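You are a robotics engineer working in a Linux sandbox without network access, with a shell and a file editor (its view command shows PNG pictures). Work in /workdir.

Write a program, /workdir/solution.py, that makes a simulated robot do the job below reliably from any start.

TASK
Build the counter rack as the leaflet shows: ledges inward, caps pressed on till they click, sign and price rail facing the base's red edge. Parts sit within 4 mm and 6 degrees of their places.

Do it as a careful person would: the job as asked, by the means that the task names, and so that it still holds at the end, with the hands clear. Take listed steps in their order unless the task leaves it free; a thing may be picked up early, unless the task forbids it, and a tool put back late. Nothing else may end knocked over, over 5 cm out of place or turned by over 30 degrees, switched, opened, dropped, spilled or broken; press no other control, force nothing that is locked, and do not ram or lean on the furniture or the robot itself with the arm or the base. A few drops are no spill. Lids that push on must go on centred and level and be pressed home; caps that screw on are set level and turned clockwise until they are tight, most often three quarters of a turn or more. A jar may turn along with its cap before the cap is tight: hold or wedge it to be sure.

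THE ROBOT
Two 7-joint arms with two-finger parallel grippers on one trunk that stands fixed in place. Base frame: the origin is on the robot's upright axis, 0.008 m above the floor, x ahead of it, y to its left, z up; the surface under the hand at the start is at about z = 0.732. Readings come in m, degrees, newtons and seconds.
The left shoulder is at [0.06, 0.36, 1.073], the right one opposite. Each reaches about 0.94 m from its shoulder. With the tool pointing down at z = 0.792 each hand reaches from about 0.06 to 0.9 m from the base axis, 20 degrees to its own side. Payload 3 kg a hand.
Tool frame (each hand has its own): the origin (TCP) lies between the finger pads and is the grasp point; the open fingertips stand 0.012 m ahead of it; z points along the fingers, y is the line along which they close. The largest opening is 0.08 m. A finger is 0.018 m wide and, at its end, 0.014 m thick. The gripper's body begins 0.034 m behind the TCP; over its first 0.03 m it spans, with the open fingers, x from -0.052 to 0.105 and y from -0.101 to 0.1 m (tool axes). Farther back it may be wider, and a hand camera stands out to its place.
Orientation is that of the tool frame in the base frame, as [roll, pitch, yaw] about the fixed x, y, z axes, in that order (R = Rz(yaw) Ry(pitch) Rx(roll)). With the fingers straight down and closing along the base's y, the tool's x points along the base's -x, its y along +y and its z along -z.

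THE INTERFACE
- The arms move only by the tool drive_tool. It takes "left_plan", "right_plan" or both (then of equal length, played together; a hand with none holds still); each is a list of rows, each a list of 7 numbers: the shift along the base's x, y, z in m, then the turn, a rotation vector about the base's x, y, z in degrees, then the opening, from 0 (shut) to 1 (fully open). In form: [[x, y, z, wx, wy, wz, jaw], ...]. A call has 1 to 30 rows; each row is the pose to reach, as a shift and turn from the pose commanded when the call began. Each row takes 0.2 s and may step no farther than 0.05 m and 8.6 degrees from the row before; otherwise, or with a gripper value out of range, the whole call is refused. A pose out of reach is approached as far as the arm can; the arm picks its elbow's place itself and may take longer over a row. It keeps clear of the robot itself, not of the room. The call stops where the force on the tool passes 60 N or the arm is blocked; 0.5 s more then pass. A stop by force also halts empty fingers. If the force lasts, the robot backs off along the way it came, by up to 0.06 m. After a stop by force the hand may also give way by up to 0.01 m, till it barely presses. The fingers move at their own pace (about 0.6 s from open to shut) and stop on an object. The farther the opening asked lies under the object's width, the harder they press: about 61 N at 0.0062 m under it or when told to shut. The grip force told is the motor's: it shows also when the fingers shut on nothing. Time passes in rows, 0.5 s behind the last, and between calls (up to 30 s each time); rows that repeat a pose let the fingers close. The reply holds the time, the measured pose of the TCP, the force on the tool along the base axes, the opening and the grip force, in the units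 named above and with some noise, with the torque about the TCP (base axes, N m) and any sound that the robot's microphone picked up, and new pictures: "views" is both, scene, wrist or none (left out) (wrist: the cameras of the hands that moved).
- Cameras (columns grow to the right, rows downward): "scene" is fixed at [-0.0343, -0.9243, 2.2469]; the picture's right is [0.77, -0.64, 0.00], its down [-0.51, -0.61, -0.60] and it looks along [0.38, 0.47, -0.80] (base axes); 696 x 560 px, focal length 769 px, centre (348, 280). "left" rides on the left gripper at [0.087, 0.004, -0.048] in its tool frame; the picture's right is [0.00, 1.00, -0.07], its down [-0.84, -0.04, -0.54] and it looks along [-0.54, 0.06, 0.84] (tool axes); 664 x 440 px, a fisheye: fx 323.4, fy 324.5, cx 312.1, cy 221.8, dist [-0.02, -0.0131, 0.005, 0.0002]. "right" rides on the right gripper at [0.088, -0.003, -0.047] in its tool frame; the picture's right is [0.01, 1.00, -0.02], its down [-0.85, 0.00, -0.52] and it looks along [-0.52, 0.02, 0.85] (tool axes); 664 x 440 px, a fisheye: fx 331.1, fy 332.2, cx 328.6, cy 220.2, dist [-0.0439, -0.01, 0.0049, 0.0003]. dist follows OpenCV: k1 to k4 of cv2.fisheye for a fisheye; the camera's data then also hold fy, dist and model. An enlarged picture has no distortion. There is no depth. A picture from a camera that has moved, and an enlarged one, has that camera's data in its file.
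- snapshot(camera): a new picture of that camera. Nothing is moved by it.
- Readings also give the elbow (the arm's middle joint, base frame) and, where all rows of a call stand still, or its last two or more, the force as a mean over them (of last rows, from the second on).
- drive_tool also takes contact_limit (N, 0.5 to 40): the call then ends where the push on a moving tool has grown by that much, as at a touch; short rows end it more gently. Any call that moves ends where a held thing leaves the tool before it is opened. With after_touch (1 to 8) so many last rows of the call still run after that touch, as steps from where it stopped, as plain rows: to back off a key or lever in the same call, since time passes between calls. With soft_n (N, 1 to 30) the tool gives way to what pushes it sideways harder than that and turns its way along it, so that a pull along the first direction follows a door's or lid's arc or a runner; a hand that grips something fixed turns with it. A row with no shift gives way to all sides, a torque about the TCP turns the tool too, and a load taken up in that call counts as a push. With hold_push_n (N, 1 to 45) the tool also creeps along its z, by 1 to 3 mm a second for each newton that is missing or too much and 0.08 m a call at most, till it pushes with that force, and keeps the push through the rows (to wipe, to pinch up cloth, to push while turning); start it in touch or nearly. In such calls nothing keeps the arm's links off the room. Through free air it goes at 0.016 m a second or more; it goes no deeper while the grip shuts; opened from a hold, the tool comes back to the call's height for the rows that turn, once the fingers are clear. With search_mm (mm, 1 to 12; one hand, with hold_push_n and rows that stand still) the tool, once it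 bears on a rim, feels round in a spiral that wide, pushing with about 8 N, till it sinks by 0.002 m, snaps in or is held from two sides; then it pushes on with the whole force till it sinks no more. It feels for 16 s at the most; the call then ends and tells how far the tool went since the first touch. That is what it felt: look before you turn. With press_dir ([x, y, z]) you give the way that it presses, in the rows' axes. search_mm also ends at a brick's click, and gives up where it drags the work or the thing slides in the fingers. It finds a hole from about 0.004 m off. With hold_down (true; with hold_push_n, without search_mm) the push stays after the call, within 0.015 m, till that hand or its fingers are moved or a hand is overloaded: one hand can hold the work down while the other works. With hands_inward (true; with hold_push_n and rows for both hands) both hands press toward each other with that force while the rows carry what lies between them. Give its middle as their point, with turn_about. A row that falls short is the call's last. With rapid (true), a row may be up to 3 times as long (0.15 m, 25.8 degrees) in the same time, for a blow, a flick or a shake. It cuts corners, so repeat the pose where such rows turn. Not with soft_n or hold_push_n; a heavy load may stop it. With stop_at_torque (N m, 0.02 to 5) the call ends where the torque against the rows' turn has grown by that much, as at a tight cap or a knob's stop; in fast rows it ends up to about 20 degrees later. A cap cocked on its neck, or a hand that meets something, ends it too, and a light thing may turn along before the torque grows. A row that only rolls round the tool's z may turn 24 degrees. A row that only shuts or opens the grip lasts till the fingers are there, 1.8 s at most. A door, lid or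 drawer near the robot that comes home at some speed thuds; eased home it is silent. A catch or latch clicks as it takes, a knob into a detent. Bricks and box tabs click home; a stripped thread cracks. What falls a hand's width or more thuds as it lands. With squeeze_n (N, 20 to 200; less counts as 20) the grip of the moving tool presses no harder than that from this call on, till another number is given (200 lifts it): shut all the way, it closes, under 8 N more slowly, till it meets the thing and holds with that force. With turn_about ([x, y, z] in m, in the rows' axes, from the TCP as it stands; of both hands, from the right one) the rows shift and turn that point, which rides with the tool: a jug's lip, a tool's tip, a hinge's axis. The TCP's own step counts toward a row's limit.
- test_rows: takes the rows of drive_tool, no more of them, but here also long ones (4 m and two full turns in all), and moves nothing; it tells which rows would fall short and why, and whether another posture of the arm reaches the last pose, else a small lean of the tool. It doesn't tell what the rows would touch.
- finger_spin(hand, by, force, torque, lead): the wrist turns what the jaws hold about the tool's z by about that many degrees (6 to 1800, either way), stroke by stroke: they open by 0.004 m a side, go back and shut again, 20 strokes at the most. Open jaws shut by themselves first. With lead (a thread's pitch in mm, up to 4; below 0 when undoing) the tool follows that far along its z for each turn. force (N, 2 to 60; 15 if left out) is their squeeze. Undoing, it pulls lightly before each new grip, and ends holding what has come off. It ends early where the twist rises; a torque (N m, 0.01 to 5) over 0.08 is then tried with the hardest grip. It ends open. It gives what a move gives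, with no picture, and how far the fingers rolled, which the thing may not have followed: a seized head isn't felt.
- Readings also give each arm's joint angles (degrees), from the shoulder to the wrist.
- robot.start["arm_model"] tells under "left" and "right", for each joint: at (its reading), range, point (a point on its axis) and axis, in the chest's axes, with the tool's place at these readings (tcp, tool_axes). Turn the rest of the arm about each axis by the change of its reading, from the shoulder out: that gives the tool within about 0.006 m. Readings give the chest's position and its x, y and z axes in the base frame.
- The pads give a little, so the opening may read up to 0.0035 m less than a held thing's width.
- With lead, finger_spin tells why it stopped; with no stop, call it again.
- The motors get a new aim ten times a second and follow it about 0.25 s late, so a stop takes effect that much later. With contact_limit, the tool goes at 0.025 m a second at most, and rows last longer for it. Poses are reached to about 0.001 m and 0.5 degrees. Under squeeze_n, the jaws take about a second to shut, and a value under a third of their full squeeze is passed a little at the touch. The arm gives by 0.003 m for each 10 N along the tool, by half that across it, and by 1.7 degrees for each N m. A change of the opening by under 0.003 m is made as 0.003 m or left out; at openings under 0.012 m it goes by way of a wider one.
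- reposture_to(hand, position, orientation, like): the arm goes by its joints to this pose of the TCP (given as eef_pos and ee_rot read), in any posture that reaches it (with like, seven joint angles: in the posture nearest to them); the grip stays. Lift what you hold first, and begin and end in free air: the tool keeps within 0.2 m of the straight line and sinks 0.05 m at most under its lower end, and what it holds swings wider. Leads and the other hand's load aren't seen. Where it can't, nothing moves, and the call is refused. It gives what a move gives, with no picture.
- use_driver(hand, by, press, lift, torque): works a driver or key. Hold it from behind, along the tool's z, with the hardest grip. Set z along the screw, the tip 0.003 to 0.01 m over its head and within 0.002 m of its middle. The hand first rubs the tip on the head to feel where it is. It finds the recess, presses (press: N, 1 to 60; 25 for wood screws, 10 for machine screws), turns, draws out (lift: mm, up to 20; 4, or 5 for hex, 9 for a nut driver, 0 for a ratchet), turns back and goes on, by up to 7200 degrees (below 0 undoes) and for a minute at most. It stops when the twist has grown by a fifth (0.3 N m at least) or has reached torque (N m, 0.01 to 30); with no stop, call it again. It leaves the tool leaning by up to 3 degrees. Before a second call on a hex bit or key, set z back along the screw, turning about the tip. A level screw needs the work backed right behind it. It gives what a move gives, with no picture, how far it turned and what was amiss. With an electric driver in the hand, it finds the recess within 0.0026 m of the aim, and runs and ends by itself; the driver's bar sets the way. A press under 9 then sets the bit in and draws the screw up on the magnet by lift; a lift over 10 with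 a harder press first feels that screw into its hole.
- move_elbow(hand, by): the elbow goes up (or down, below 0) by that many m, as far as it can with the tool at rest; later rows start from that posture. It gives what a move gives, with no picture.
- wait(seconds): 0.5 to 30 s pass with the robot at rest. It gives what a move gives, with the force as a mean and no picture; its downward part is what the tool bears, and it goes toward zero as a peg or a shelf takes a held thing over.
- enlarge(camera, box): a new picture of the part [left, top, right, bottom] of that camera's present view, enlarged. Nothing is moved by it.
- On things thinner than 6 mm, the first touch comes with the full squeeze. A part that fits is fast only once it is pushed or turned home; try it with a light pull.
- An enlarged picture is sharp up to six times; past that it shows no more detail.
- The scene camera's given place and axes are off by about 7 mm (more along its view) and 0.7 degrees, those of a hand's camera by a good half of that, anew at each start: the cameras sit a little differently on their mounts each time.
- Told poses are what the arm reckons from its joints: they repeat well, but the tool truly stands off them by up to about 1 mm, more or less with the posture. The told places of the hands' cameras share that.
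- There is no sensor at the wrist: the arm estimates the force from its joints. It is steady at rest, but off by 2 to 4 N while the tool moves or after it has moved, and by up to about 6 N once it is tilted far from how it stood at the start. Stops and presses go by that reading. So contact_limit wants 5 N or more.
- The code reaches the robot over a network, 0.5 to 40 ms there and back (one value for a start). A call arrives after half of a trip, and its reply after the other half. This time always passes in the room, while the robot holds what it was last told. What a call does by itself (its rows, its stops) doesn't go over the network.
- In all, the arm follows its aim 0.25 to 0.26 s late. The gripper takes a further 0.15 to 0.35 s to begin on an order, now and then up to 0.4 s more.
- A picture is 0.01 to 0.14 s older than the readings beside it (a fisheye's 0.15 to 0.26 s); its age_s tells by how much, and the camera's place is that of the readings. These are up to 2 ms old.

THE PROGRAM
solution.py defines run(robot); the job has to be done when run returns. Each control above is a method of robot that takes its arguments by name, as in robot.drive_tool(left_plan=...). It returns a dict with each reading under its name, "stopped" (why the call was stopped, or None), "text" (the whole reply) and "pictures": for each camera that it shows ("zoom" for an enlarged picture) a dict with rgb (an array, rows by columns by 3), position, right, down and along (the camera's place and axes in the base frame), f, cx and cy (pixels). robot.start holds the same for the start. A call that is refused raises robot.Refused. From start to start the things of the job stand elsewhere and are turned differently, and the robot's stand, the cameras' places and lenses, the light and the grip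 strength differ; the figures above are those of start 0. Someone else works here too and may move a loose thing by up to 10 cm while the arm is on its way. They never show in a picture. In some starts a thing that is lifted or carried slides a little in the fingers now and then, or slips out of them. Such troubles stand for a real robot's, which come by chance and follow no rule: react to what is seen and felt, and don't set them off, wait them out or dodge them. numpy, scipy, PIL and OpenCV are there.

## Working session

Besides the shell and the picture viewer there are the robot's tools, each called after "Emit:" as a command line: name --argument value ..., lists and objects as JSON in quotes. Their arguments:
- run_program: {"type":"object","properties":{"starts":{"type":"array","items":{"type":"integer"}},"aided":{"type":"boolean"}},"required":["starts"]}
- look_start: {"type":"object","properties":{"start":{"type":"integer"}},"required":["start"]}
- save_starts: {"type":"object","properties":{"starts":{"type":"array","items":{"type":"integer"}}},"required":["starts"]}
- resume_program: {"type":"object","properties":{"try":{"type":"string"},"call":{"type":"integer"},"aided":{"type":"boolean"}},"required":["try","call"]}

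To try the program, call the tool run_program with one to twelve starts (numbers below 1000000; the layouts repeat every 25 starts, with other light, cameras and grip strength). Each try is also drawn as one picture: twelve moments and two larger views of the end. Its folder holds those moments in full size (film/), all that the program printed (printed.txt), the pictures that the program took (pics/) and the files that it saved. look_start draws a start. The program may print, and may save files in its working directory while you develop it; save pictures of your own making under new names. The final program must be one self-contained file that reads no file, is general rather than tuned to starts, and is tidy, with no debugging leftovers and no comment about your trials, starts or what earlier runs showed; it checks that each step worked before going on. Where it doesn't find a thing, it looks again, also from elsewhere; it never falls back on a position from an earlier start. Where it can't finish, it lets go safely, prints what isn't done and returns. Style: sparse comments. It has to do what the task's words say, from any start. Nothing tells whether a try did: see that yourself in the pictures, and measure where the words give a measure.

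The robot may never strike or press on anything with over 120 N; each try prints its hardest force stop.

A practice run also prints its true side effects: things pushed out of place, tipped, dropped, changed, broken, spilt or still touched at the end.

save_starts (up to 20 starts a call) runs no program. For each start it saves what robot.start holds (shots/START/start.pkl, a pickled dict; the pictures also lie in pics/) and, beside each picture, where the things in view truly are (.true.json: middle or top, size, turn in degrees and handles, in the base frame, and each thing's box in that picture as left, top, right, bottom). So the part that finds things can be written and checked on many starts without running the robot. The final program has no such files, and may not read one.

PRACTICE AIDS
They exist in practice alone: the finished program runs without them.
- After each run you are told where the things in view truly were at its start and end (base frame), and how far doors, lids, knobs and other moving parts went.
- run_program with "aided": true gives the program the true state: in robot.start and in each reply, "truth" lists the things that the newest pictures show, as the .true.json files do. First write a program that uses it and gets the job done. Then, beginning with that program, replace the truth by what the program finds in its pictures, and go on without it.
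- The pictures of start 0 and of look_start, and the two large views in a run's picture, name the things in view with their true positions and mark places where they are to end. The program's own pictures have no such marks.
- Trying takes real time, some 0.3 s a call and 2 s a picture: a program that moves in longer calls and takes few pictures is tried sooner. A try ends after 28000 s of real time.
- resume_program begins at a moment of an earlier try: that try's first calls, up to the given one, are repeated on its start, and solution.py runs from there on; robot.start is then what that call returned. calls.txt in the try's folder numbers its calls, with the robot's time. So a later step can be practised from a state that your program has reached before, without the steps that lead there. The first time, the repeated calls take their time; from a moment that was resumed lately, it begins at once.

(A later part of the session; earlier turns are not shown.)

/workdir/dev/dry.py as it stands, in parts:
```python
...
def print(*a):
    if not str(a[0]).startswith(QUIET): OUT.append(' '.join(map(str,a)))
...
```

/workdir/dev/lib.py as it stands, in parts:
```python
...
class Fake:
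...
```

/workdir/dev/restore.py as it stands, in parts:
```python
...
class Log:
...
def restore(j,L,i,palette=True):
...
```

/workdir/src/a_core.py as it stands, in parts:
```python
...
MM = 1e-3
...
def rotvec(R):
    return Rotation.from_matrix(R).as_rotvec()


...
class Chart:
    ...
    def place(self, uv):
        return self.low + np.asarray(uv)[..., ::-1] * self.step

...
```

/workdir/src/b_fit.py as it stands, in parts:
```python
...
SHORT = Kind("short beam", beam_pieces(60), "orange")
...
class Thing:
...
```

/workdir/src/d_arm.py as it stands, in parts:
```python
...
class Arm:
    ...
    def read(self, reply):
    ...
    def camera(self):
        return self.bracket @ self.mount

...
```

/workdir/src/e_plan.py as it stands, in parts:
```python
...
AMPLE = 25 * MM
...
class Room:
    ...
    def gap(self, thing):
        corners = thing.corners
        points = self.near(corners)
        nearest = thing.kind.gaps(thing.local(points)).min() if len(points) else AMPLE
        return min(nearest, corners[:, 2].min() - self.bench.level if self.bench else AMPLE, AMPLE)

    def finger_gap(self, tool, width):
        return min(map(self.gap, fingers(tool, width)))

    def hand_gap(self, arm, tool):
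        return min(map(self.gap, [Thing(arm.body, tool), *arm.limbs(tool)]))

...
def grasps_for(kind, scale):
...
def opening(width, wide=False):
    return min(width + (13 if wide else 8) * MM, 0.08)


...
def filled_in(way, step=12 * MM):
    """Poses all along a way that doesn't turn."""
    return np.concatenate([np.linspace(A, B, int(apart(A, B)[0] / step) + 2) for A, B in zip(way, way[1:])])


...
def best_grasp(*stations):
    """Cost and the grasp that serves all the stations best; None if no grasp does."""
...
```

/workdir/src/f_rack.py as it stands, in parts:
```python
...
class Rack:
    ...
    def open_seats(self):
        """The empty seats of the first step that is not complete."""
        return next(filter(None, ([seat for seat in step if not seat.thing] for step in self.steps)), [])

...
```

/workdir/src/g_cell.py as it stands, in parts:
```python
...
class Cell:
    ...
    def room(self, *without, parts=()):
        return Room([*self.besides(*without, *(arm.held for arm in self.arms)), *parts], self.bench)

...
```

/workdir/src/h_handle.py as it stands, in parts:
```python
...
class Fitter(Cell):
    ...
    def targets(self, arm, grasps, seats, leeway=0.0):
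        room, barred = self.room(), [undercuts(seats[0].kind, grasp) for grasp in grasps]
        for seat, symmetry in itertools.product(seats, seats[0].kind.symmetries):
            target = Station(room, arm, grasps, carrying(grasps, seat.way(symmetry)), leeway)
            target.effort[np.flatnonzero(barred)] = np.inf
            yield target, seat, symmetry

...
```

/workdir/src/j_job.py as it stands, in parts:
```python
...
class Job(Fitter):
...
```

```bash
cd /workdir && cat src/d_arm* ; cat dev/lib.py; cat dev/ed.py; cat mk.sh final.sh; ls dev
```

```text
# ---------------------------------------------------------------- arms

DOWN = pose(np.diag([-1.0, 1.0, -1.0]))
Posture = namedtuple("Posture", "elbow wrist spare_reach roll bend spin forearm")


def tool_pose(at, yaw=0.0, pitch=0.0, roll=0.0):
    """Fingers down and the camera toward the robot at zero; pitch lifts the camera's side."""
    return upright(*at, yaw) @ DOWN @ turn(EY, pitch) @ turn(EX, roll)


def lean_and_yaw(T):
    axis = np.cross(-EZ, T[:3, 2])
    lean = unit(axis) * np.arctan2(np.linalg.norm(axis), -T[2, 2])
    return lean, yaw_of(twist([0, 0, 0, *-lean]) @ T @ DOWN)


def fingers(tool, width):
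    return [Thing(FINGER, tool @ turn(EZ, side) @ shift(y=width / 2)) for side in (0, 180)]


def drive_arms(robot, plans, **options):
    """Plays each arm's poses as rows; returns why the arms stopped short, or None."""
    for row in range(0, max(map(len, plans.values())), 30):
        parts = {arm: poses[row:row + 30] for arm, poses in plans.items()}
        reply = robot.drive_tool(**{f"{arm.hand}_plan": arm.rows(part) for arm, part in parts.items()}, **options)
        stopped = reply["stopped"] or next(iter(re.findall("out of reach|leant on something", reply["text"])), None)
        for arm, part in parts.items():
            arm.read(reply)
            arm.aim = arm.pose if stopped else part[-1]
            arm.check_hold()
        if stopped:
            return stopped
    return None


class Arm:
    def __init__(self, robot, hand):
        self.robot, self.hand = robot, hand
        start = robot.start
        model = start["arm_model"][hand]
        chest = pose(np.transpose(start["chest axes"]), start["chest position"])
        self.points, self.axes = apply(chest, model["point"]), np.array(model["axis"]) @ chest[:3, :3].T
        self.rest, self.spin_range = np.array(model["at"]), model["range"][6]
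        self.offsets, self.misses, self.balks = np.zeros(7), [], 0
        self.held, self.grip, self.heard, self.lookout = None, np.eye(4), "", None
        self.read(start)
        self.aim, self.jaw = self.pose, self.width
        self.shoulder, elbow, wrist = self.points[[0, 3, 5]]
        self.upper, self.fore = np.linalg.norm(elbow - self.shoulder), np.linalg.norm(wrist - elbow)
        self.droop = np.arccos(abs(unit(wrist - elbow) @ self.axes[4]))
        wrist = apply(inv(self.pose), wrist)
        self.crank, self.neck = np.hypot(*wrist[:2]), -wrist[2]
        self.sense = np.sign(self.axes[6] @ self.pose[:3, 2])
        self.side = np.sign(self.shoulder[1])
        self.lens = View(start["pictures"][hand])
        self.bracket = inv(self.pose) @ self.lens.told
        self.tune(np.eye(4), np.zeros(7))

    def tune(self, mount, offsets):
        self.mount, self.offsets = mount, offsets
        self.body = Kind("hand", hand_pieces(self.camera))

    def read(self, reply):
        def own(name):
            return np.array(reply[f"{self.hand}_{name}"], float)

        told = pose(Rotation.from_euler("xyz", own("ee_rot"), degrees=True).as_matrix(), own("eef_pos"))
        self.force, self.width = own("contact_force"), float(own("gripper_width"))
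        T, self.screws = np.eye(4), np.zeros((7, 6))
        for k, angle in enumerate(own("joint angles") - self.rest):
            axis = T[:3, :3] @ self.axes[k]
            self.screws[k] = *np.cross(apply(T, self.points[k]), axis), *axis
            T = T @ pose(at=self.points[k]) @ turn(self.axes[k], angle) @ pose(at=-self.points[k])
        self.told, self.reply = told, reply
        self.heard += reply["text"]
        if self.held:
            self.held.pose = self.pose @ self.grip

    def check_hold(self):
        if self.held and self.width < MM:
            thing, self.held = self.held, None
            thing.lost = True
            raise Trouble(f"a {thing.kind.name} slipped out of the fingers")

    @property
    def pose(self):
        return twist(self.offsets @ self.screws) @ self.told

    @property
    def camera(self):
        return self.bracket @ self.mount

    def posture(self, poses):
        """How the arm stands for each pose, with the elbow up."""
        poses = np.reshape(poses, (-1, 4, 4))
        z = poses[:, :3, 2]
        flange = poses[:, :3, 3] - self.neck * z
        forearm, bend = unit(unit(flange - self.shoulder) - 0.5 * EZ), 180
        for _ in range(4):
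            back = -unit(forearm - (forearm * z).sum(1, keepdims=True) * z)
            wrist = flange + self.crank * back
            span = np.linalg.norm(wrist - self.shoulder, axis=1, keepdims=True)
            out = (wrist - self.shoulder) / span
            up = unit(EZ - out[:, 2:] * out)
            rise = np.arccos(np.clip((self.fore ** 2 + span ** 2 - self.upper ** 2) / (2 * self.fore * span), -1, 1))
            elbow = wrist - self.fore * (np.cos(rise) * out - np.sin(rise) * up)
            forearm = np.cos(rise + self.droop) * out - np.sin(rise + self.droop) * up
            bend = np.minimum(bend, np.degrees(np.arctan2(-(forearm * back).sum(1), (forearm * z).sum(1))))
        x = poses[:, :3, 0]
        spin = self.sense * np.degrees(np.arctan2((np.cross(back, x) * z).sum(1), (back * x).sum(1)))
        roll = np.degrees(np.arccos(np.clip((np.cross(z, back) * np.cross(up, out)).sum(1), -1, 1)))
        middle, spare = np.mean(self.spin_range), self.upper + self.fore - span[:, 0]
        return Posture(elbow, wrist, spare, roll, bend, middle + wrap(spin - middle), forearm)

    def strain(self, poses):
        """0 for a comfortable pose, 1 at the limit of what the arm can do."""
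        _, _, spare, roll, bend, spin, _ = self.posture(poses)
        room = np.minimum(spin - self.spin_range[0], self.spin_range[1] - spin)
        return np.max([0 * spare, (0.04 - spare) / 0.034, (spare - 0.38) / 0.06, (roll - 100) / 35,
                       (28 - bend) / 22, (bend - 120) / 35, (28 - room) / 20], axis=0)

    def between(self, A, B, step, angle, eased=False):
        """Poses from A (left out) to B, turning the way round that the last joint allows."""
        (lean_a, yaw_a), (lean_b, yaw_b) = lean_and_yaw(A), lean_and_yaw(B)
        spun = -self.sense * np.diff(self.posture([A, B]).spin)[0]
        yaw = spun + wrap(yaw_b - yaw_a - spun)
        turned = abs(yaw) + np.degrees(np.linalg.norm(lean_b - lean_a))
        n = max(1, int(np.ceil(max(apart(A, B)[0] / step, turned / angle))))
        far = apart(A, B)[0] > 5 * MM or turned > 2
        paces = [0.3, 0.7] + [1] * (n - 2) + [0.6, 0.25] if eased and far else [1] * n
        return [twist([*(A[:3, 3] + k * (B - A)[:3, 3]), *(lean_a + k * (lean_b - lean_a))])
                @ turn(EZ, yaw_a + k * yaw) @ DOWN for k in np.cumsum(paces) / sum(paces)]

    def hand_parts(self, tool, width):
        return [Thing(self.body, tool), *fingers(tool, width)]

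    def limbs(self, tool):
        _, (wrist,), *_, (forearm,) = self.posture(tool)
        hinge = unit(np.cross(tool[:3, 2], wrist - tool[:3, 3]))
        return [Thing(kind, pose(np.column_stack([np.cross(hinge, z), -self.side * hinge, z]), wrist))
                for kind, z in ((WRIST, tool[:3, 2]), (FOREARM, -forearm))]

    @property
    def parts(self):
        return self.hand_parts(self.pose, self.width) + self.limbs(self.pose)

    def rows(self, poses):
        return np.array([[*(T - self.aim)[:3, 3], *np.degrees(rotvec(T[:3, :3] @ self.aim[:3, :3].T)),
                          np.clip(self.jaw / 0.08, 0, 1)] for T in poses]).tolist()

    def drive(self, poses, **options):
        return drive_arms(self.robot, {self: poses}, **options)

    def go(self, *goals, step=0.035):
        legs = [(A, B) for A, B in zip((self.aim, *goals), goals) if not np.allclose(A, B)]
        stopped = self.drive([T for A, B in legs for T in self.between(A, B, step, 7.5, eased=True)])
        if stopped and np.any(np.greater(apart(self.pose, goals[-1]), (2 * MM, 1))):
            raise Trouble(f"the {self.hand} arm stopped on its way ({stopped})")

    def swing(self, goal):
        """Goes a long way in stages, and brings the elbow back up where it has sagged."""
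        for stage in self.between(self.aim, goal, 0.25, 130):
            self.go(stage)
            if np.linalg.norm(self.posture(self.pose).elbow - self.reply[f"{self.hand}_elbow"]) > 0.035:
                self.read(self.robot.move_elbow(hand=self.hand, by=0.3))
                self.check_hold()

    def reaches(self, goal, step=4 * MM, force=8):
        """Feels its way to the goal; False if a touch ends the move short of it."""
        touched = self.drive(self.between(self.aim, goal, step, 2), contact_limit=force)
        return not touched or apart(self.pose, goal)[0] < 2.5 * MM

    def trim(self, within=0.6 * MM):
        """Takes out what the tool, or the far corners of what it holds, stand off their aim."""
        goal = self.aim
        points = self.held.moved(self.grip).corners if self.held else box(0.03, 0.03, 0.0)
        for _ in range(3):
            miss = (np.abs(apply(goal, points) - apply(self.pose, points)) * (1, 1, 0.4)).max()
            if miss < within:
                break
            gain = 1.0 if miss > 1.5 * MM else 0.55
            turned = rotvec(goal[:3, :3] @ self.pose[:3, :3].T)
            step = twist(gain * np.append((goal - self.pose)[:3, 3], turned))
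            if self.drive([pose(step[:3, :3] @ self.aim[:3, :3], self.aim[:3, 3] + step[:3, 3])]):
                return
        self.aim = goal

    def set_jaw(self, width, **options):
        self.jaw = width
        return self.drive([self.aim], **options)

    def open_wide(self):
        if not self.held and self.jaw < 0.08:
            self.set_jaw(0.08)

    @contextlib.contextmanager
    def attempt(self, tool):
        """Remembers the pose if what is tried there fails, so that the next plan differs."""
        try:
            yield
        except Trouble:
            self.misses.append(tool)
            self.balks += 1
            raise

    def take_hold(self, thing, grasp):
        off = inv(self.pose) @ thing.pose @ grasp.tool
        self.held, self.balks = thing, 0
        self.grip = twist(np.append(off[:3, 3], rotvec(off[:3, :3])) * (1, 0, 1, 0, 1, 0)) @ grasp.grip

    def pinches(self, thing):
        """Whether a thing in that pose would lie against both pads."""
        x, y, z = apply(inv(self.pose), thing.world(thing.kind.skin)).T
        y = y[(np.abs(x) < 11 * MM) & (np.abs(z - 3.5 * MM) < 10 * MM)]
        return len(y) > 0 and np.allclose((-y.min(), y.max()), self.width / 2, atol=4 * MM)

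    def let_go(self):
        self.held = None
        self.set_jaw(opening(max(self.width, 5 * MM)))

    @property
    def hold(self):
        return Grasp(inv(self.grip), self.grip, self.width, 0)

    @property
    def heard_click(self):
        return bool(re.search("heard:.*(snap|click)", self.heard))

    def stands_at(self, T):
        return T is not None and np.all(np.less(apart(self.aim, T), (0.01, 3)))

    def rest_for(self, seconds=0.5):
        self.read(self.robot.wait(seconds=seconds))
        self.check_hold()

    def viewpoint(self, target, distance, yaw=0.0, pitch=0.0, roll=0.0):
        """Tool pose from which the camera looks at the target."""
        T = tool_pose((0, 0, 0), yaw, pitch, roll)
        return pose(at=target - apply(T @ self.camera, distance * EZ)) @ T

    def look(self, points=None, size=380, margin=15):
        """An enlarged picture round the points, or of the middle of the camera's view."""
        lens = self.lens
        lens.told = self.pose @ self.bracket
        lens.correct(self.mount)
        low, high = lens.c - size / 2, lens.c + size / 2
        if points is not None:
            uv = np.clip(lens.project(points), lens.c - 235, lens.c + 235)
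            low, high = uv.min(0) - margin, uv.max(0) + margin
            grow = np.maximum(max(110, *(high - low) / 2) - (high - low), 0) / 2
            low, high = low - grow, high + grow
        low, high = np.clip(low, 0, lens.size - 40), np.clip(high, 40, lens.size)
        reply = self.robot.enlarge(camera=self.hand, box=[int(k) for k in (*low, *high)])
        self.heard += reply["text"]
        view = View(reply["pictures"]["zoom"], self.hand, self.pose, self.width, self.screws)
        view.correct(self.mount, self.offsets)
        return view
import sys,pickle,time,glob
for f in sorted(glob.glob('src/*.py'))+['dev/restore.py']: exec(compile(open(f).read(),f,'exec'))
np.set_printoptions(precision=2,suppress=True,linewidth=170,legacy='1.25')
_m=open('dev/meas.py').read()
exec(_m[_m.index('def overlay'):_m.index('def measure')]+_m[_m.index('def data'):])
class Fake:
    Refused=RuntimeError
    def __init__(s,n=0): s.start=pickle.load(open(f'shots/{n}/start.pkl','rb'))
def job_at(run,i,palette=False):
    L=Log(run);j=restore(Job(Fake()),L,i,palette)
    for a,(p,w) in zip(j.arms,L.L[i]['arms']): a.offsets=np.zeros(7);a.told=a.aim=p;a.width=w
    return j,L
def sub(f,a,b,n=1):
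    f=f if '/' in f else 'src/'+f.replace('.py','')+'.py'
    s=open(f).read(); assert s.count(a)>=1,(f,a); assert n==0 or s.count(a)==n,(f,a,s.count(a)); open(f,'w').write(s.replace(a,b))
def cut(f,a,b,new):
    f=f if '/' in f else 'src/'+f.replace('.py','')+'.py'
    s=open(f).read(); i=s.index(a); j=s.index(b,i) if b else len(s); open(f,'w').write(s[:i]+new+s[j:])
cat src/*.py dev/restore.py dev/debug.py dev/opts.py > solution.py && python3 -c "import solution"
cat src/*.py | grep -v '#D$' > solution.py && python3 -c "import solution"
alldry.sh
debug.py
drops.py
dry.py
e1.py
e2.py
e3.py
e4.py
e5.py
e6.py
ed.py
explib.py
hunts.py
leaf.py
leaf2.py
ledge.py
lib.py
m0.py
m1.py
m2.py
m3.py
meas.py
mount1.pkl
opts.py
p.sh
rest.py
restore.py
routes.py
s.sh
show.py
slips.py
stand.py
surv.py
t.py
t1.py
t2.py
t_cal.py
tilt.py
tr.py
warp.py
```

```bash
cd /workdir && cat src/g_cell*
```

```text
# ---------------------------------------------------------------- moving about and keeping stock

# Where a hand looks (x, y to its own side, height over the bench), from how far, and its yaw and pitch.
SURVEY = ((0.72, 0.52, 0, 0.45, 0, 10), (0.80, 0.47, 0.13, 0.38, 30, 0), (0.82, 0.38, 0.13, 0.38, 0, -3),
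          (0.80, 0.33, 0.13, 0.38, -35, -3), (0.70, 0.22, 0, 0.48, 0, 20), (0.74, -0.02, 0, 0.45, -20, 3),
          (0.62, 0.10, 0, 0.34, -90, 25), (0.60, 0.22, 0, 0.36, -170, 25), (0.66, 0.32, 0, 0.42, -90, 0),
          (0.62, 0.34, 0, 0.36, 70, 15))
STOCK = ((POST, 4, 12), (LONG, 4, 0), (SHORT, 4, 0), (BOARD, 2, 0), (CAP, 4, 0), (RAIL, 1, 18), (SIGN, 1, 18))
IN_REACH = (0.43, -0.85), (1.02, 0.75)
CLEAR = 0.55


def clearness(kind):
    """The support from which a loose thing of this kind counts as seen."""
    return CLEAR if kind in (BASE, BOARD) else 0.72


def rocked(thing, by):
    """A copy of the thing and, if it sits on its channel, copies tipped either way."""
    ridge = thing.frame(z=13)
    leans = (0, -by, by) if thing.kind in (SIGN, RAIL) and tilt_of(thing.pose) < 12 else [0]
    return [thing.moved(ridge @ turn(EX, lean) @ inv(ridge) @ thing.pose) for lean in leans]


class Cell:
    """The two arms, and what is known of the things on the bench."""

    def __init__(self, robot):
        self.robot, self.arms = robot, [Arm(robot, hand) for hand in HANDS]
        self.bench, self.scale = Bench(0.74, [(-1, 0, 0)]), 1.0
        self.stock, self.rack, self.palette = [], None, None
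        self.sweeps = itertools.cycle(((0, 0), (-0.02, 12), (0.01, -12)))

    @property
    def things(self):
        return [thing for thing in self.stock if not thing.lost]

    @property
    def lost(self):
        return [thing for thing in self.stock if thing.lost]

    @property
    def loose(self):
        return [thing for thing in self.besides(*self.rack.things, *(arm.held for arm in self.arms)) if thing.kind.tint]

    def besides(self, *things):
        return [thing for thing in self.things if thing not in things]

    def riders(self, thing):
        return self.rack.things if thing is self.rack.base else [thing]

    def relocate(self, thing, place):
        motion = place @ inv(thing.pose)
        for rider in self.riders(thing):
            rider.pose = motion @ rider.pose

    def other(self, arm):
        return self.arms[arm is self.arms[0]]

    def nearer_arm(self, point):
        return min(self.arms, key=lambda arm: np.linalg.norm(arm.shoulder - point) - bool(arm.held))

    def room(self, *without, parts=()):
        return Room([*self.besides(*without, *(arm.held for arm in self.arms)), *parts], self.bench)

    def follow(self, arm, goal, parts=()):
        distance, angle = apart(arm.aim, arm.pose)
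        if distance > 2 * MM or angle > 1:
            arm.aim = arm.pose
        way = self.room(parts=[*parts, *self.other(arm).parts]).route(arm, arm.aim, goal)
        if way is None:
            raise Trouble(f"the {arm.hand} arm has no clear way")
        for corner in way:
            arm.swing(corner)

    def travel(self, arm, goal):
        other = self.other(arm)
        if other.jaw and not other.stands_at(other.lookout):
            self.park(other)
        self.follow(arm, goal)

    def park(self, arm):
        home = tool_pose((0.38, arm.side * 0.55, 1.1))
        if not arm.stands_at(home):
            self.follow(arm, home)

    def is_free(self, room, arm, tool):
        return min(room.finger_gap(tool, 0.08), room.arm_gap(arm, tool)) >= AMPLE

    def watch(self, arm, points):
        """Pictures of the points on the rack, from the hand itself and from the other one, which looks from aside."""
        other = self.other(arm)
        if not other.stands_at(other.lookout):
            target, room = self.rack.base.frame(z=160)[:3, 3], self.room(parts=arm.parts)
            poses = [other.viewpoint(target, distance, -other.side * yaw, pitch)
                     for yaw in (45, 55, 65, 75) for pitch in (-25, -15, -5) for distance in (0.52, 0.58)]
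            other.lookout = next((T for T in poses if other.strain(T) < 0.6 and self.is_free(room, other, T)), poses[-1])
            self.follow(other, other.lookout)
            other.open_wide()
        return self.look_together(arm, points)

    def look_together(self, arm, points):
        arm.rest_for()
        other = self.other(arm)
        other.read(arm.reply)
        near, far = arm.look(points), other.look(points)
        near.blockers, far.blockers = other.parts, arm.parts
        return [near, far]

    def glance(self, arm, points=None):
        arm.rest_for()
        return arm.look(points)

    def inspect(self, points, count, distance, parts=()):
        """Pictures of the points from several sides."""
        target, room, views = (points.min(0) + points.max(0)) / 2, self.room(parts=parts), []
        arm = self.nearer_arm(target)
        self.park(self.other(arm))
        poses = np.array([arm.viewpoint(target, distance * far, yaw, pitch)
                          for far in (1, 1.25, 1.6) for yaw in range(0, 360, 20) for pitch in (-15, 0, 15)])
        eyes = (poses @ arm.camera)[:, :3, 3] - target
        strain = arm.strain(poses)
        cost = np.where(strain < 0.7, strain / 3 + np.linalg.norm(eyes, axis=1) / distance - unit(eyes)[:, 2], np.inf)
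        while len(views) < count:
            spins = arm.posture(poses).spin - arm.posture(arm.aim).spin
            k = np.argmin(cost + np.abs(spins) / 250 + 2 * np.linalg.norm((poses - arm.aim)[:, :3, 3], axis=1))
            if cost[k] == np.inf:
                raise Trouble("there is no free place to look from")
            cost[k] = np.inf
            if self.is_free(room, arm, poses[k]):
                self.follow(arm, poses[k], parts)
                arm.open_wide()
                views.append(self.glance(arm, points))
                views[-1].blockers = [arm.held.moved(arm.held.pose)] if arm.held else []
                cost += 3 * ramp(unit(eyes) @ unit(eyes[k]), 0.78, 1)
        return views

    def sweep(self):
        """Pictures of the whole bench, from other places each time."""
        views, (back, turned) = [], next(self.sweeps)
        for arm in self.arms:
            self.park(self.other(arm))
            for x, y, z, distance, yaw, pitch in SURVEY:
                target = np.array([x + back, arm.side * y, self.bench.level + z])
                goal = arm.viewpoint(target, distance, arm.side * yaw + turned, pitch)
                if arm.strain(goal) < 1 and self.is_free(self.room(), arm, goal):
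                    self.follow(arm, goal)
                    arm.open_wide()
                    views.append(self.glance(arm))
        return views

    def survey(self):
        views, calibration = self.sweep(), Calibration(self.bench.level)
        calibration.improve(views, Chart(*IN_REACH, 1.4 * MM), 24, 1.5 * MM)
        chart = Chart(*IN_REACH, 2 * MM)
        bases = locate(chart, views, BASE, 0.98, calibration.level, least=0.2)
        if not bases:
            raise Trouble("the base is not in sight")
        base = bases[0]
        size_up(views, base, calibration.level)
        boards = locate(chart, views, BOARD, base.scale, calibration.level, 2, bases)
        calibration.improve(views, Chart(*IN_REACH, 0.8 * MM), 5, 0.2 * MM, bases + boards)
        for arm in self.arms:
            arm.tune(*calibration.errors(arm.hand))
        size_up(views, base, calibration.level)
        level, self.scale, self.rack = calibration.level, base.scale, Rack(base)
        self.stock = [base, find_leaflet(views, base)]
        for kind, count, height in STOCK:
            found = locate(chart, views, kind, self.scale, level + height * MM * self.scale, count, self.things)
            if not found:
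                raise Trouble(f"no {kind.name} is in sight")
            self.stock += found
            for _ in range(count - len(found)):
                self.stock.append(found[0].moved(found[0].pose))
                self.stock[-1].lost = True
            if kind is POST:
                middle = np.mean([post.pose[:2, 3] for post in found], axis=0)
                self.stock.append(Thing(POST_STAND, upright(*middle, level, yaw_of(found[0].pose)), self.scale))
            if height:
                self.stock += [Thing(POST_CUP if kind is POST else SIGN_STAND, t.pose, self.scale) for t in found]
        for thing in self.loose:
            thing.lost = support(best_views(views, thing, self.things), [thing], self.things) < clearness(thing.kind)
        self.bench = find_bench(views, level, self.loose)
        posts = [thing for thing in self.loose if thing.kind is POST]
        close = self.inspect(np.concatenate([post.corners for post in posts]), 2, 0.3)
        for post in posts * 2:
            self.confirm(close, post)
        self.palette = Palette(views, self.things, self.bench)

    def confirm(self, views, thing):
        """Refits a loose thing, also which way round it stands; False if the views don't show it there or close by."""
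        others = self.besides(thing)
        guesses = [thing.turned(EZ, yaw) for yaw in {POST: QUARTERS, LONG: (0, 180), SHORT: (0, 180)}.get(thing.kind, [0])]
        worth, best = best_fit(views, guesses, (2, 2, 0, 0, 0, 2), others, 3 * MM)
        if worth < 0.8:
            jogged = [tipped.moved(shift(x * MM, y * MM) @ tipped.pose) for guess in guesses for tipped in rocked(guess, 5)
                      for x, y in itertools.product(range(-14, 15, 7), repeat=2)]
            new_worth, new = best_fit(views, jogged, others=others, slack=5 * MM)
            print('   jogged',round(worth,2),round(new_worth,2),(new.pose-thing.pose)[:2,3]*1e3)  #D
            taken = any(overlap(new, twin) for twin in others if twin.kind is new.kind)
            if new_worth > max(worth + 0.1, 0.78) and not taken:
                worth, best = new_worth, new
        print('   confirm',thing.kind.name,round(worth,2),(best.pose-thing.pose)[:2,3]*1e3,round(apart(thing.pose,best.pose)[1],2))  #D
        if worth < clearness(thing.kind):
            return False
        self.relocate(thing, best.pose)
        return True

    def shows(self, views, thing):
        """Whether the views would show enough of the thing to judge it."""
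        points = thing.world(thing.kind.skin[::len(thing.kind.skin) // 40])
        shares = [in_sight(view, points, self.besides(thing), -0.5 * MM).mean() for view in views]
        return sum(share for share in shares if share > 0.4) > 1.2

    def search(self, thing):
        """Looks for a lost thing where it was last, then all over the bench, and checks on the things round it."""
        spot = np.append(thing.centre[:2], self.bench.level + 0.07)
        views = self.inspect(spot + box(0.17, 0.17, 0.07), 4, 0.34)
        if not self.recognise(views, thing, Chart(spot - 0.3, spot + 0.3, 3 * MM)):
            views += self.sweep()
            if not self.recognise(views, thing, Chart(*IN_REACH, 4 * MM)):
                raise Trouble(f"a {thing.kind.name} is nowhere to be seen")
        for other in self.loose:
            if other is not thing and self.shows(views, other):
                other.lost = not self.confirm(best_views(views, other, self.things), other)

    def recognise(self, views, thing, chart):
        """Finds the thing in the views and makes sure of it from close by, which adds to the views."""
        known = self.besides(*self.riders(thing))
        seats = [seat for seat in self.rack.open_seats() if seat.kind is thing.kind]
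        hints = [thing.pose, thing.taken_from, *(seat.place() for seat in seats)]
        worth, seen = hunt(Haze(self.palette, chart, views, thing.kind, known), views, thing, known, hints)
        if worth < 0.35:
            return False
        parts = [rider.moved(seen.pose @ inv(thing.pose) @ rider.pose) for rider in self.riders(thing)]
        points = np.concatenate([seen.corners + offset for offset in box(0.012, 0.012, 0.0)])
        close = self.inspect(points, 3, 0.19 + seen.radius / 2, parts)
        chart = Chart(points.min(0) - 0.06, points.max(0) + 0.06, 2 * MM)
        haze = Haze(self.palette, chart, close + best_views(views, seen, known, 3), thing.kind, known)
        views += close
        worth, seen = hunt(haze, views, thing, known, [seen.pose, *hints])
        if worth < (CLEAR + clearness(thing.kind)) / 2:
            return False
        if thing is self.rack.base:
            seen.pose = upright(*seen.pose[:2, 3], self.bench.level, yaw_of(seen.pose))
        self.relocate(thing, seen.pose)
        thing.lost = False
        for seat in seats:
            if seat.kind is not CAP and seat.holds(thing):
                seat.thing, thing.pose = thing, seat.nearest(thing)
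        return True

    def check_seat(self, views, seat):
        """Whether the views show the seat's part sitting in it."""
        thing, others = seat.thing, self.besides(seat.thing)
        worth, seen = best_fit(views, rocked(thing, 4), (2, 2, 2, 1.5, 1.5, 1.5), others)
        D=inv(seat.nearest(seen))@seen.pose;print('   seated',seat.name,round(worth,2),D[:3,3]*1e3,np.degrees(rotvec(D[:3,:3])),faces_right(views, seen, others),"tilt %.1f"%tilt_of(seen.pose))  #D
        seat.tilt = tilt_of(seen.pose)
        return worth >= CLEAR and seat.holds(seen) and faces_right(views, seen, others)

    def check_rack(self, count):
        """Looks the rack over, refits it and gives up the parts that don't sit in their seats."""
        views = self.inspect(self.rack.corners, count, 0.3)
        before=self.rack.base.pose  #D
        worth = self.rack.track(views, self.things, 8 * MM)
        print('   rack',round(worth,2),(self.rack.base.pose-before)[:2,3]*1e3,round(apart(self.rack.base.pose,before)[1],2))  #D
        if worth < CLEAR:
            self.rack.base.lost = True
            raise Trouble("the rack is not where it was")
        self.rack.take_up_play(views, self.things)
        for seat in self.rack.seats[::-1]:
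            if seat.thing and seat.kind is not CAP and self.shows(views, seat.thing) and not self.check_seat(views, seat):
                if self.rack.bears_nothing(seat):
                    seat.thing.lost, seat.thing = True, None
                    raise Trouble(f"the {seat.name} does not sit right")
```

```bash
cd /workdir && cat dev/restore.py dev/debug.py; grep -n "hand_pieces" -A32 src/a_core.py | head -120; ls runs | tail -20; ls runs/041_start301 | head -20
```

```text
import pickle
ALLK=[BASE,POST,LONG,SHORT,BOARD,CAP,RAIL,SIGN,LEAFLET,POST_STAND,POST_CUP,SIGN_STAND]
def kind_of(n,k): return min([K for K in ALLK if K.name==n],key=lambda K:abs(len(K.skin)-k))
class Log:
    def __init__(s,run):
        if 'start' not in run: run=run.replace('_','_start')
        D=pickle.load(open(f'/workdir/runs/{run}/log.pkl','rb'));s.L=D['log'];s.truth=dict(D['truth']);s.start=D.get('start')
    def view(s,i):
        v=View.__new__(View);v.__dict__=dict(s.L[i]['view'],cache={});v.rgb=cv2.imdecode(v.rgb,1);return v
    def things(s,i): return [Thing(kind_of(n,k),T if np.isscalar(c) else T@turn(EY,10),np.max(c)) for n,T,c,k in s.L[i]['things']]
def seat_all(T,skip=None):
    R=Rack(next(t for t in T if t.kind is BASE))
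    for seat in R.seats:
        try: P=seat.place()
        except AttributeError: break
        c=Thing(seat.kind,P,R.base.scale).centre
        seat.thing=next((t for t in T if t.kind is seat.kind and t is not skip and np.linalg.norm(t.centre-c)<.006),None)
        seat.clicked=bool(seat.thing) and seat.kind is CAP
    return R
def restore(j,L,i,palette=True):
    from scipy.optimize import least_squares
    e=L.L[i];T=L.things(i);j.bench=Bench(*e['bench']);j.scale=T[0].scale
    for a in j.arms:
        a.crank,a.neck,a.sense=.088,.207,-a.side
        V=[x['view'] for x in L.L[22:] if x['view']['hand']==a.hand][:60]
        def res(x):
            D=[inv(v['pose'])@twist(x[6:]@v['screws'])@v['told']@twist(x[:6]) for v in V]
            return np.concatenate([np.append(d[:3,3],rotvec(d[:3,:3])) for d in D]+[x*1e-3])
        x=least_squares(res,np.zeros(13)).x;a.tune(twist(x[:6]),x[6:])
        if e['held'] is not None and e['view']['hand']==a.hand: a.held,a.grip,a.jaw=T[e['held']],e['grip'],0.0
    j.rack=seat_all(T,None if e['held'] is None else T[e['held']]);j.stock=T
    for n,P,Q in e['lost']:
        t=Thing(kind_of(n,0),P,j.scale);t.lost,t.taken_from=True,Q;T.append(t)
    for t in T:
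        if t.kind in (SIGN,RAIL,POST): t.home=min([u.pose for u in L.things(23) if u.kind is t.kind],key=lambda P:apart(P,t.pose)[0])
    j.sited=len(j.rack.things)>1 or apart(j.rack.base.pose,L.things(21)[0].pose)[0]>.03
    if j.sited:
        j.planned=finished_rack(j.rack.base.moved(j.rack.base.pose)).things[:-2];j.reserved=[j.planned[0].world(box(0.11,0.17,0.0))]
    j.palette=Palette([L.view(k) for k in range(20)],L.things(22),j.bench) if palette else True
    return j


# ---- debug harness
import pickle,time,traceback
np.set_printoptions(precision=2,suppress=True,linewidth=170)
_run=run;LOG=[];VIEWS=[];JOB=[];CALLS=[0]
_init=Job.__init__
RESUME=None
def _i(self,robot):
    if RESUME: robot.start=dict(robot.start,pictures={h:robot._r.snapshot(camera=h)['pictures'][h] for h in HANDS})
    _init(self,robot);JOB.append(self)
    if RESUME: restore(self,Log(RESUME[0]),RESUME[1])
Job.__init__=_i
_look=Arm.look
def _l(self,*a,**k):
    v=_look(self,*a,**k);j=JOB[0]
    if len(LOG)==20:
        for e,w in zip(LOG,VIEWS): e['view'].update(pose=w.pose,eye=w.eye);w.cache={}
    d=dict(v.__dict__,cache={},blockers=[],rgb=cv2.imencode('.jpg',v.rgb,[cv2.IMWRITE_JPEG_QUALITY,97,cv2.IMWRITE_JPEG_SAMPLING_FACTOR,cv2.IMWRITE_JPEG_SAMPLING_FACTOR_444])[1])
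    VIEWS.append(v) if len(VIEWS)<20 else 0
    LOG.append(dict(view=d,arms=[(a.pose,a.width) for a in j.arms],call=CALLS[0],by=[f.name for f in traceback.extract_stack()[-6:-1]],held=j.things.index(self.held) if self.held else None,grip=self.grip,
        lost=[(t.kind.name,t.pose,t.taken_from) for t in j.lost],bench=(j.bench.level,j.bench.sides),
        things=[(t.kind.name,t.pose,t.scale,len(t.kind.skin)) for t in j.things]))
    return v
Arm.look=_l
class Spy:
    def __init__(self,robot): self._r=robot;self.start=robot.start;self.Refused=robot.Refused;self.f=open('trace.txt','w');self.truth=[];self.h='left'
    def __getattr__(self,name):
        def call(**k):
            r=getattr(self._r,name)(**k);CALLS[0]+=1
            h=self.h=k['hand'] if 'hand' in k else 'left' if 'left_plan' in k else 'right' if 'right_plan' in k else self.h
            extra=[l for l in r['text'].split('\n') if not l.startswith(('left_','right_','left joints','right joints','time_s','chest'))]
            if name!='enlarge': print(CALLS[0],name,r.get('time_s'),traceback.extract_stack()[-3].name,h,r.get(h+'_eef_pos'),r.get(h+'_contact_force'),r.get(h+'_gripper_width'),' '.join(extra)[:300],file=self.f)
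            if 'heard' in r['text']: print('  HEARD',re.findall('heard.*',r['text']))
            if 'leant' in r['text']: print('  LEANT',re.findall('.*leant.*',r['text']))
            if r.get('truth'): self.truth.append((CALLS[0],r['truth']))
            return r
        return call
DROPS={}
DROP=[None,None];DICE=[];DROPPED=[]
_take=Fitter.take
def _t(self,arm,thing,grasp):
    if not DICE: DICE.append(np.random.default_rng(int(self.robot.start['pictures']['left']['rgb'].sum())%100000))
    d=DICE[0];DROP[:]=None,thing
    if thing not in DROPPED and d.random()<DROPS.get(thing.kind.name,0): DROP[0]=int(d.integers(6,44))
    _take(self,arm,thing,grasp)
Fitter.take=_t
_drive=drive_arms
def drive_arms(robot,plans,**o):
    a=next(iter(plans));P=list(plans[a])
    if a.held and a.held is DROP[1] and DROP[0] is not None and not o and len(P):
        n=DROP[0];DROP[0]-=len(P)
        if DROP[0]<0:
            DROP[0]=None;DROPPED.append(a.held);P=(P+P[-1:]*3)[:n+3][:30];rows=a.rows(P)
            for r in rows[-3:]: r[6]=min(1,(a.width+.014)/.08)
            print('DROP',a.held.kind.name,n,a.held.moved(P[-2]@a.grip).centre)
            a.read(robot.drive_tool(**{a.hand+'_plan':rows}));a.aim=P[-1]
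            return _drive(robot,{a:[a.aim]}) or 'regripped'
    return _drive(robot,plans,**o)
_print=print
def print(*a,**k):
    if 'file' in k: _print(*a,**k)
    else: _print('[%d/%d]'%(CALLS[0],len(LOG)),*a,**k)
def run(robot):
    spy=Spy(robot);t0=time.time();c0=time.process_time()
    try: _run(spy)
    except Exception: print(traceback.format_exc()[-1500:])
    pickle.dump(dict(log=LOG,truth=spy.truth),open('log.pkl','wb'));spy.f.close()
    _print(' '*3000,'\nreal %.0f cpu %.0f mem %d'%(time.time()-t0,time.process_time()-c0,__import__('resource').getrusage(0).ru_maxrss/1024))
037_start40
037_start41
037_start42
037_start43
038_start38
039_start42
040_start19
040_start20
040_start21
040_start214
040_start22
040_start23
040_start24
041_start300
041_start301
041_start302
041_start303
041_start304
041_start305
041_start306
calls.txt
film
film.png
log.pkl
pics
printed.txt
solution.py
trace.txt
```

Emit:
save_starts --starts '[301,302]'

```text
shots/301: start.pkl, pics/000_scene.true.json, pics/000_right.true.json, pics/000_left.true.json
shots/302: start.pkl, pics/000_scene.true.json, pics/000_right.true.json, pics/000_left.true.json
```

```bash
cd /workdir && export OMP_NUM_THREADS=1; cat src/a_core.py
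```

```text
"""Builds the counter rack: posts, two tiers of beams and boards, caps, price rail and sign."""
import contextlib
import functools
import itertools
import re
from collections import defaultdict, namedtuple

import cv2
import numpy as np
from numpy.linalg import inv
from scipy import ndimage
from scipy.optimize import linear_sum_assignment
from scipy.sparse.csgraph import dijkstra
from scipy.spatial import ConvexHull, KDTree
from scipy.spatial.transform import Rotation

MM = 1e-3
HANDS = ("left", "right")
EX, EY, EZ = np.eye(3)


class Trouble(Exception):
    """A step did not work."""


# ---------------------------------------------------------------- poses

def pose(rot=None, at=(0, 0, 0)):
    T = np.eye(4)
    if rot is not None:
        T[:3, :3] = rot
    T[:3, 3] = at
    return T


def shift(x=0.0, y=0.0, z=0.0):
    return pose(at=(x, y, z))


def turn(axis, degrees):
    return pose(Rotation.from_rotvec(np.asarray(axis) * np.radians(degrees)).as_matrix())


def twist(v):
    """Pose from a shift (m) and a rotation vector (rad)."""
    return pose(cv2.Rodrigues(np.array(v[3:6], float))[0], v[:3])


def apply(T, points):
    return np.asarray(points) @ T[:3, :3].T + T[:3, 3]


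def rotvec(R):
    return Rotation.from_matrix(R).as_rotvec()


def apart(A, B):
    """Distance (m) and angle (degrees) between two poses."""
    cos = (np.trace(A[:3, :3].T @ B[:3, :3]) - 1) / 2
    return np.linalg.norm(A[:3, 3] - B[:3, 3]), np.degrees(np.arccos(np.clip(cos, -1, 1)))


def yaw_of(T):
    return np.degrees(np.arctan2(T[1, 0], T[0, 0]))


def tilt_of(T):
    return np.degrees(np.arccos(np.clip(T[2, 2], -1, 1)))


def upright(x, y, z, yaw):
    return shift(x, y, z) @ turn(EZ, yaw)


def raised(T, by):
    return shift(z=by) @ T


def wrap(angle, period=360):
    return (angle + period / 2) % period - period / 2


def first(items):
    return items[0]


def unit(v):
    return v / np.maximum(np.linalg.norm(v, axis=-1, keepdims=True), 1e-12)


# ---------------------------------------------------------------- cameras

def sample(image, uv):
    """Bilinear lookup of any array of pixel positions."""
    flat = np.asarray(uv, np.float32).reshape(-1, 2)
    n = len(flat)
    flat = np.concatenate([flat, np.zeros((1024 - n % 1024, 2), np.float32)]).reshape(-1, 1024, 2)
    out = cv2.remap(image, flat, None, cv2.INTER_LINEAR, borderMode=cv2.BORDER_REPLICATE)
    return out.reshape((-1,) + image.shape[2:])[:n].reshape(uv.shape[:-1] + image.shape[2:])


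class View:
    """A picture with its camera, and the state of the hand that carried the camera."""

    def __init__(self, picture, hand=None, tool=None, width=0.08, screws=np.zeros((7, 6))):
        self.rgb = np.ascontiguousarray(picture["rgb"])
        axes = np.stack([picture[k] for k in ("right", "down", "along")], axis=1)
        u, _, vt = np.linalg.svd(axes)
        self.told = pose(u @ vt, picture["position"])
        self.f = np.array([picture["f"], picture.get("fy", picture["f"])])
        self.c = np.array([picture["cx"], picture["cy"]]) - 0.25
        self.dist = picture["dist"] if picture.get("model") == "fisheye" else None
        self.size = np.array(self.rgb.shape[1::-1])
        self.hand, self.tool, self.width, self.screws = hand, tool, width, screws
        self.cache, self.blockers = {}, []
        self.correct(np.eye(4))

    def correct(self, mount, offsets=np.zeros(7)):
        self.pose = twist(offsets @ self.screws) @ self.told @ mount
        self.eye = self.pose[:3, 3]

    def project(self, points):
        p = (np.asarray(points) - self.eye) @ self.pose[:3, :3]
        if self.dist is None:
            return p[..., :2] / np.maximum(p[..., 2:], 1e-4) * self.f + self.c
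        r = np.maximum(np.linalg.norm(p[..., :2], axis=-1, keepdims=True), 1e-9)
        return p[..., :2] / r * self._bend(np.arctan2(r, p[..., 2:])) * self.f + self.c

    def _bend(self, angle):
        return angle * np.polyval([*self.dist[::-1], 1], np.minimum(angle, 1.5) ** 2)

    def rays(self, uv):
        q = (np.asarray(uv, float) - self.c) / self.f
        if self.dist is not None:
            r = np.maximum(np.linalg.norm(q, axis=-1, keepdims=True), 1e-9)
            angles = np.linspace(0, 1.4, 1400)
            q = q / r * np.tan(np.interp(r, self._bend(angles), angles))
        return unit(np.concatenate([q, np.ones_like(q[..., :1])], axis=-1)) @ self.pose[:3, :3].T

    def on_level(self, uv, z):
        d = self.rays(uv)
        return self.eye + d * (z - self.eye[2]) / np.minimum(d[..., 2:], -1e-3)

    def inside(self, uv, margin=3):
        ok = np.all((uv > margin) & (uv < self.size - 1 - margin), axis=-1)
        if self.dist is not None:
            ok &= np.linalg.norm((uv - self.c) / self.f, axis=-1) < 0.95
        return ok


class Chart:
    """A grid that is level in its frame, x along its rows and y along its columns, to lay pictures out on."""

    def __init__(self, low, high, step, frame=np.eye(4)):
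        self.low, self.step, self.frame = np.array(low[:2], float), step, frame
        self.shape = tuple(np.ceil((np.array(high[:2]) - self.low) / step).astype(int))
        self.xy = self.place(np.stack(np.indices(self.shape)[::-1], axis=-1))

    def place(self, uv):
        return self.low + np.asarray(uv)[..., ::-1] * self.step

    def pixel(self, xy):
        return ((np.asarray(xy)[..., :2] - self.low) / self.step)[..., ::-1]

    def draw(self, view, z, image=None):
        """The picture as if all it shows lay at height z, and where it is valid."""
        lens = np.array([[view.f[0], 0, view.c[0]], [0, view.f[1], view.c[1]], [0, 0, 1]])
        T = inv(view.pose) @ self.frame @ shift(*self.low, z)
        H = lens @ (T[:3, [1, 0, 3]] * (self.step, self.step, 1))

        def warp(image, H):
            return cv2.warpPerspective(image, H, self.shape[::-1], flags=cv2.INTER_LINEAR | cv2.WARP_INVERSE_MAP)

        valid = warp(clear_part(view), np.diag([0.25, 0.25, 1]) @ H) == 255
        valid &= np.arange(self.shape[0])[:, None] * H[2, 1] + H[2, 2] > -np.arange(self.shape[1]) * H[2, 0]
        return warp(view.rgb if image is None else image, H), valid


def behind_hand(view, points):
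    """Which points the camera's own gripper hides."""
    if view.tool is None:
        return np.zeros(points.shape[:-1], bool)
    to_tool = inv(view.tool)
    eye = apply(to_tool, view.eye)
    d = (apply(to_tool, points) - eye).astype(np.float32)
    d[np.abs(d) < 1e-7] = 1e-7
    w = view.width / 2
    boxes = [((-0.03, -0.105, -0.1), (0.023, 0.105, -0.033))]
    for side in (-1, 1):
        boxes.append(((-0.0105, side * (w - 0.0015), -0.012), (0.0105, side * (w + 0.017), 0.0135)))
        boxes.append(((-0.013, side * (w + 0.004), -0.04), (0.013, side * (w + 0.03), -0.004)))
    hidden = np.zeros(points.shape[:-1], bool)
    for a, b in boxes:
        ta, tb = np.float32(a - eye) / d, np.float32(b - eye) / d
        enter, leave = np.minimum(ta, tb).max(-1), np.maximum(ta, tb).min(-1)
        hidden |= (enter < leave) & (enter < 1) & (leave > 0)
    return hidden


def clear_part(view):
    """Where the gripper leaves the picture free, at a quarter of its size."""
    if "clear" not in view.cache:
        uv = 4 * np.stack(np.indices(view.size[::-1] // 4)[::-1], axis=-1)
        clear = view.inside(uv, 0) & ~behind_hand(view, view.eye + view.rays(uv))
        view.cache["clear"] = clear.astype(np.uint8) * 255
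    return view.cache["clear"]


def log_colour(rgb):
    """Redness, blueness and brightness, each as a logarithm."""
    r, g, b = np.moveaxis(np.log(np.asarray(rgb, np.float32) + 12), -1, 0)
    return np.stack([r - g, b - g, (r + g + b) / 3], axis=-1)


def wood_colour(colours):
    warm = colours[(colours[..., 0] - colours[..., 1] > 0.28) & (colours[..., 0] > 0.02)]
    return np.median(warm if len(warm) > 100 else colours.reshape(-1, 3), axis=0)
```

```bash
cd /workdir && export OMP_NUM_THREADS=1; cat > dev/t301.py <<'E'
exec(open('dev/lib.py').read())
def job2(run,i,n):
    L=Log(run);j=restore(Job(Fake(n)),L,i,False)
    for a,(p,w) in zip(j.arms,L.L[i]['arms']): a.offsets=np.zeros(7);a.told=a.aim=p;a.width=w
    return j,L
for n in (301,0):
    j,L=job2('041_301',77,n)
    seats=j.rack.open_seats();print(n,[s.name for s in seats],j.scale)
    for a in j.arms: print(a.hand,'bracket',a.bracket[:3,3]*1e3,'cam',a.camera[:3,3]*1e3,a.camera[:3,2])
    for s in j.rack.posts: D=inv(s.place())@s.thing.pose;print(s.name,D[:3,3]*1e3,np.degrees(rotvec(D[:3,:3])))
    G=grasps_for(SHORT,j.scale)
    for a in j.arms:
        for target,seat,sym in j.targets(a,G,seats):
            rows=[]
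            for k in np.flatnonzero(target.effort<np.inf):
                hand,tips=target.room.hand_gap(a,target.tools[k,-1]),AMPLE
                if hand<-3*MM: continue
                for tool in filled_in(target.tools[k,::-1]):
                    hand=min(hand,target.room.gap(Thing(a.body,tool)));tips=min(tips,target.room.finger_gap(tool,opening(G[k].width)))
                rows.append((min(hand-1.5*MM,tips-.8*MM)*1e3,hand*1e3,tips*1e3,target.effort[k],*G[k].tool[:3,3]*1e3,*G[k].tool[:3,2]))
            rows.sort(reverse=True)
            print(a.hand,seat.name,(target.effort<np.inf).sum(),best_grasp(target)[0]);print(np.array(rows[:4]))
E
python3 dev/t301.py
```

```text
301 ['lower right beam', 'lower left beam'] 0.9786765900370586
left bracket [ 91.71   6.1  -49.26] cam [ 93.92   3.46 -54.01] [-0.6   0.04  0.8 ]
right bracket [ 84.5  -4.1 -49.7] cam [ 76.61  -6.05 -40.81] [-0.59 -0.05  0.81]
post 1 [ 0.04 -0.02  0.  ] [-0.08 -0.17 -0.03]
post 2 [0. 0. 0.] [0. 0. 0.]
post 3 [ 0. -0.  0.] [-0.02 -0.02  0.03]
post 4 [ 0.06 -0.03  0.  ] [-0.13 -0.23 -0.3 ]
left lower right beam 168 inf
[]
left lower left beam 3295 1.9966856479644775
[[  5.32   6.82   8.56   0.   -31.46   0.    30.25  -0.26   0.    -0.97]
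 [  5.31   6.81   8.35   0.    31.46   0.    30.25   0.26  -0.    -0.97]
 [  4.97   6.47   9.55   0.   -28.53   0.    30.25  -0.26   0.    -0.97]
 [  4.96   6.46   9.21   0.    28.53   0.    30.25   0.26  -0.    -0.97]]
right lower right beam 2544 inf
[[ -1.03   0.47   1.86   0.98  45.     0.    29.83   0.42  -0.    -0.91]
 [ -1.08   0.42   1.91   0.   -45.     0.    29.83  -0.42   0.    -0.91]
 [ -1.64  -0.14   3.39   1.04  42.06   0.    29.83   0.42  -0.    -0.91]
 [ -1.7   -0.2    3.48   0.   -42.06   0.    29.83  -0.42   0.    -0.91]]
right lower left beam 2366 inf
[[ -1.     0.5    1.64   0.05  45.     0.    29.83   0.42  -0.    -0.91]
 [ -1.01   0.49   1.74   0.34 -45.     0.    29.83  -0.42   0.    -0.91]
 [ -1.23   0.27   1.23   1.16  44.46   0.    29.55   0.5   -0.    -0.87]
 [ -1.48   0.02   1.3    1.29 -44.46   0.    29.55  -0.5    0.    -0.87]]
0 ['lower right beam', 'lower left beam'] 0.9786765900370586
left bracket [ 86.7   5.2 -47.2] cam [ 88.72   2.4  -51.95] [-0.54  0.06  0.84]
right bracket [ 88.31  -3.75 -48.5 ] cam [ 81.21  -5.01 -38.85] [-0.53  0.02  0.85]
post 1 [ 0.04 -0.02  0.  ] [-0.08 -0.17 -0.03]
post 2 [0. 0. 0.] [0. 0. 0.]
post 3 [ 0. -0.  0.] [-0.02 -0.02  0.03]
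post 4 [ 0.06 -0.03  0.  ] [-0.13 -0.23 -0.3 ]
left lower right beam 168 inf
[]
left lower left beam 3295 2.1895471811294556
[[  3.82   5.32   5.74   0.03 -36.75   0.    30.07  -0.34   0.    -0.94]
 [  3.82   5.32   5.58   0.03 -36.75   0.    28.11  -0.34   0.    -0.94]
 [  3.7    5.2    7.52   0.    33.82   0.    28.11   0.34  -0.    -0.94]
 [  3.63   5.13   5.52   0.    36.75   0.    30.07   0.34  -0.    -0.94]]
right lower right beam 2548 7.134709953344493
[[  0.66   2.31   1.46   0.   -44.46   0.    29.55  -0.5    0.    -0.87]
 [ -0.3    1.2    1.86   0.98  45.     0.    29.83   0.42  -0.    -0.91]
 [ -0.35   1.15   1.91   0.   -45.     0.    29.83  -0.42   0.    -0.91]
 [ -0.87   0.63   3.39   1.04  42.06   0.    29.83   0.42  -0.    -0.91]]
right lower left beam 2366 8.715417988582146
[[  0.5    2.34   1.3    1.28 -44.46   0.    29.55  -0.5    0.    -0.87]
 [  0.43   2.33   1.23   1.13  44.46   0.    29.55   0.5   -0.    -0.87]
 [ -0.34   1.16   1.74   0.34 -45.     0.    29.83  -0.42   0.    -0.91]
 [ -0.53   0.97   1.64   0.05  45.     0.    29.83   0.42  -0.    -0.91]]
```

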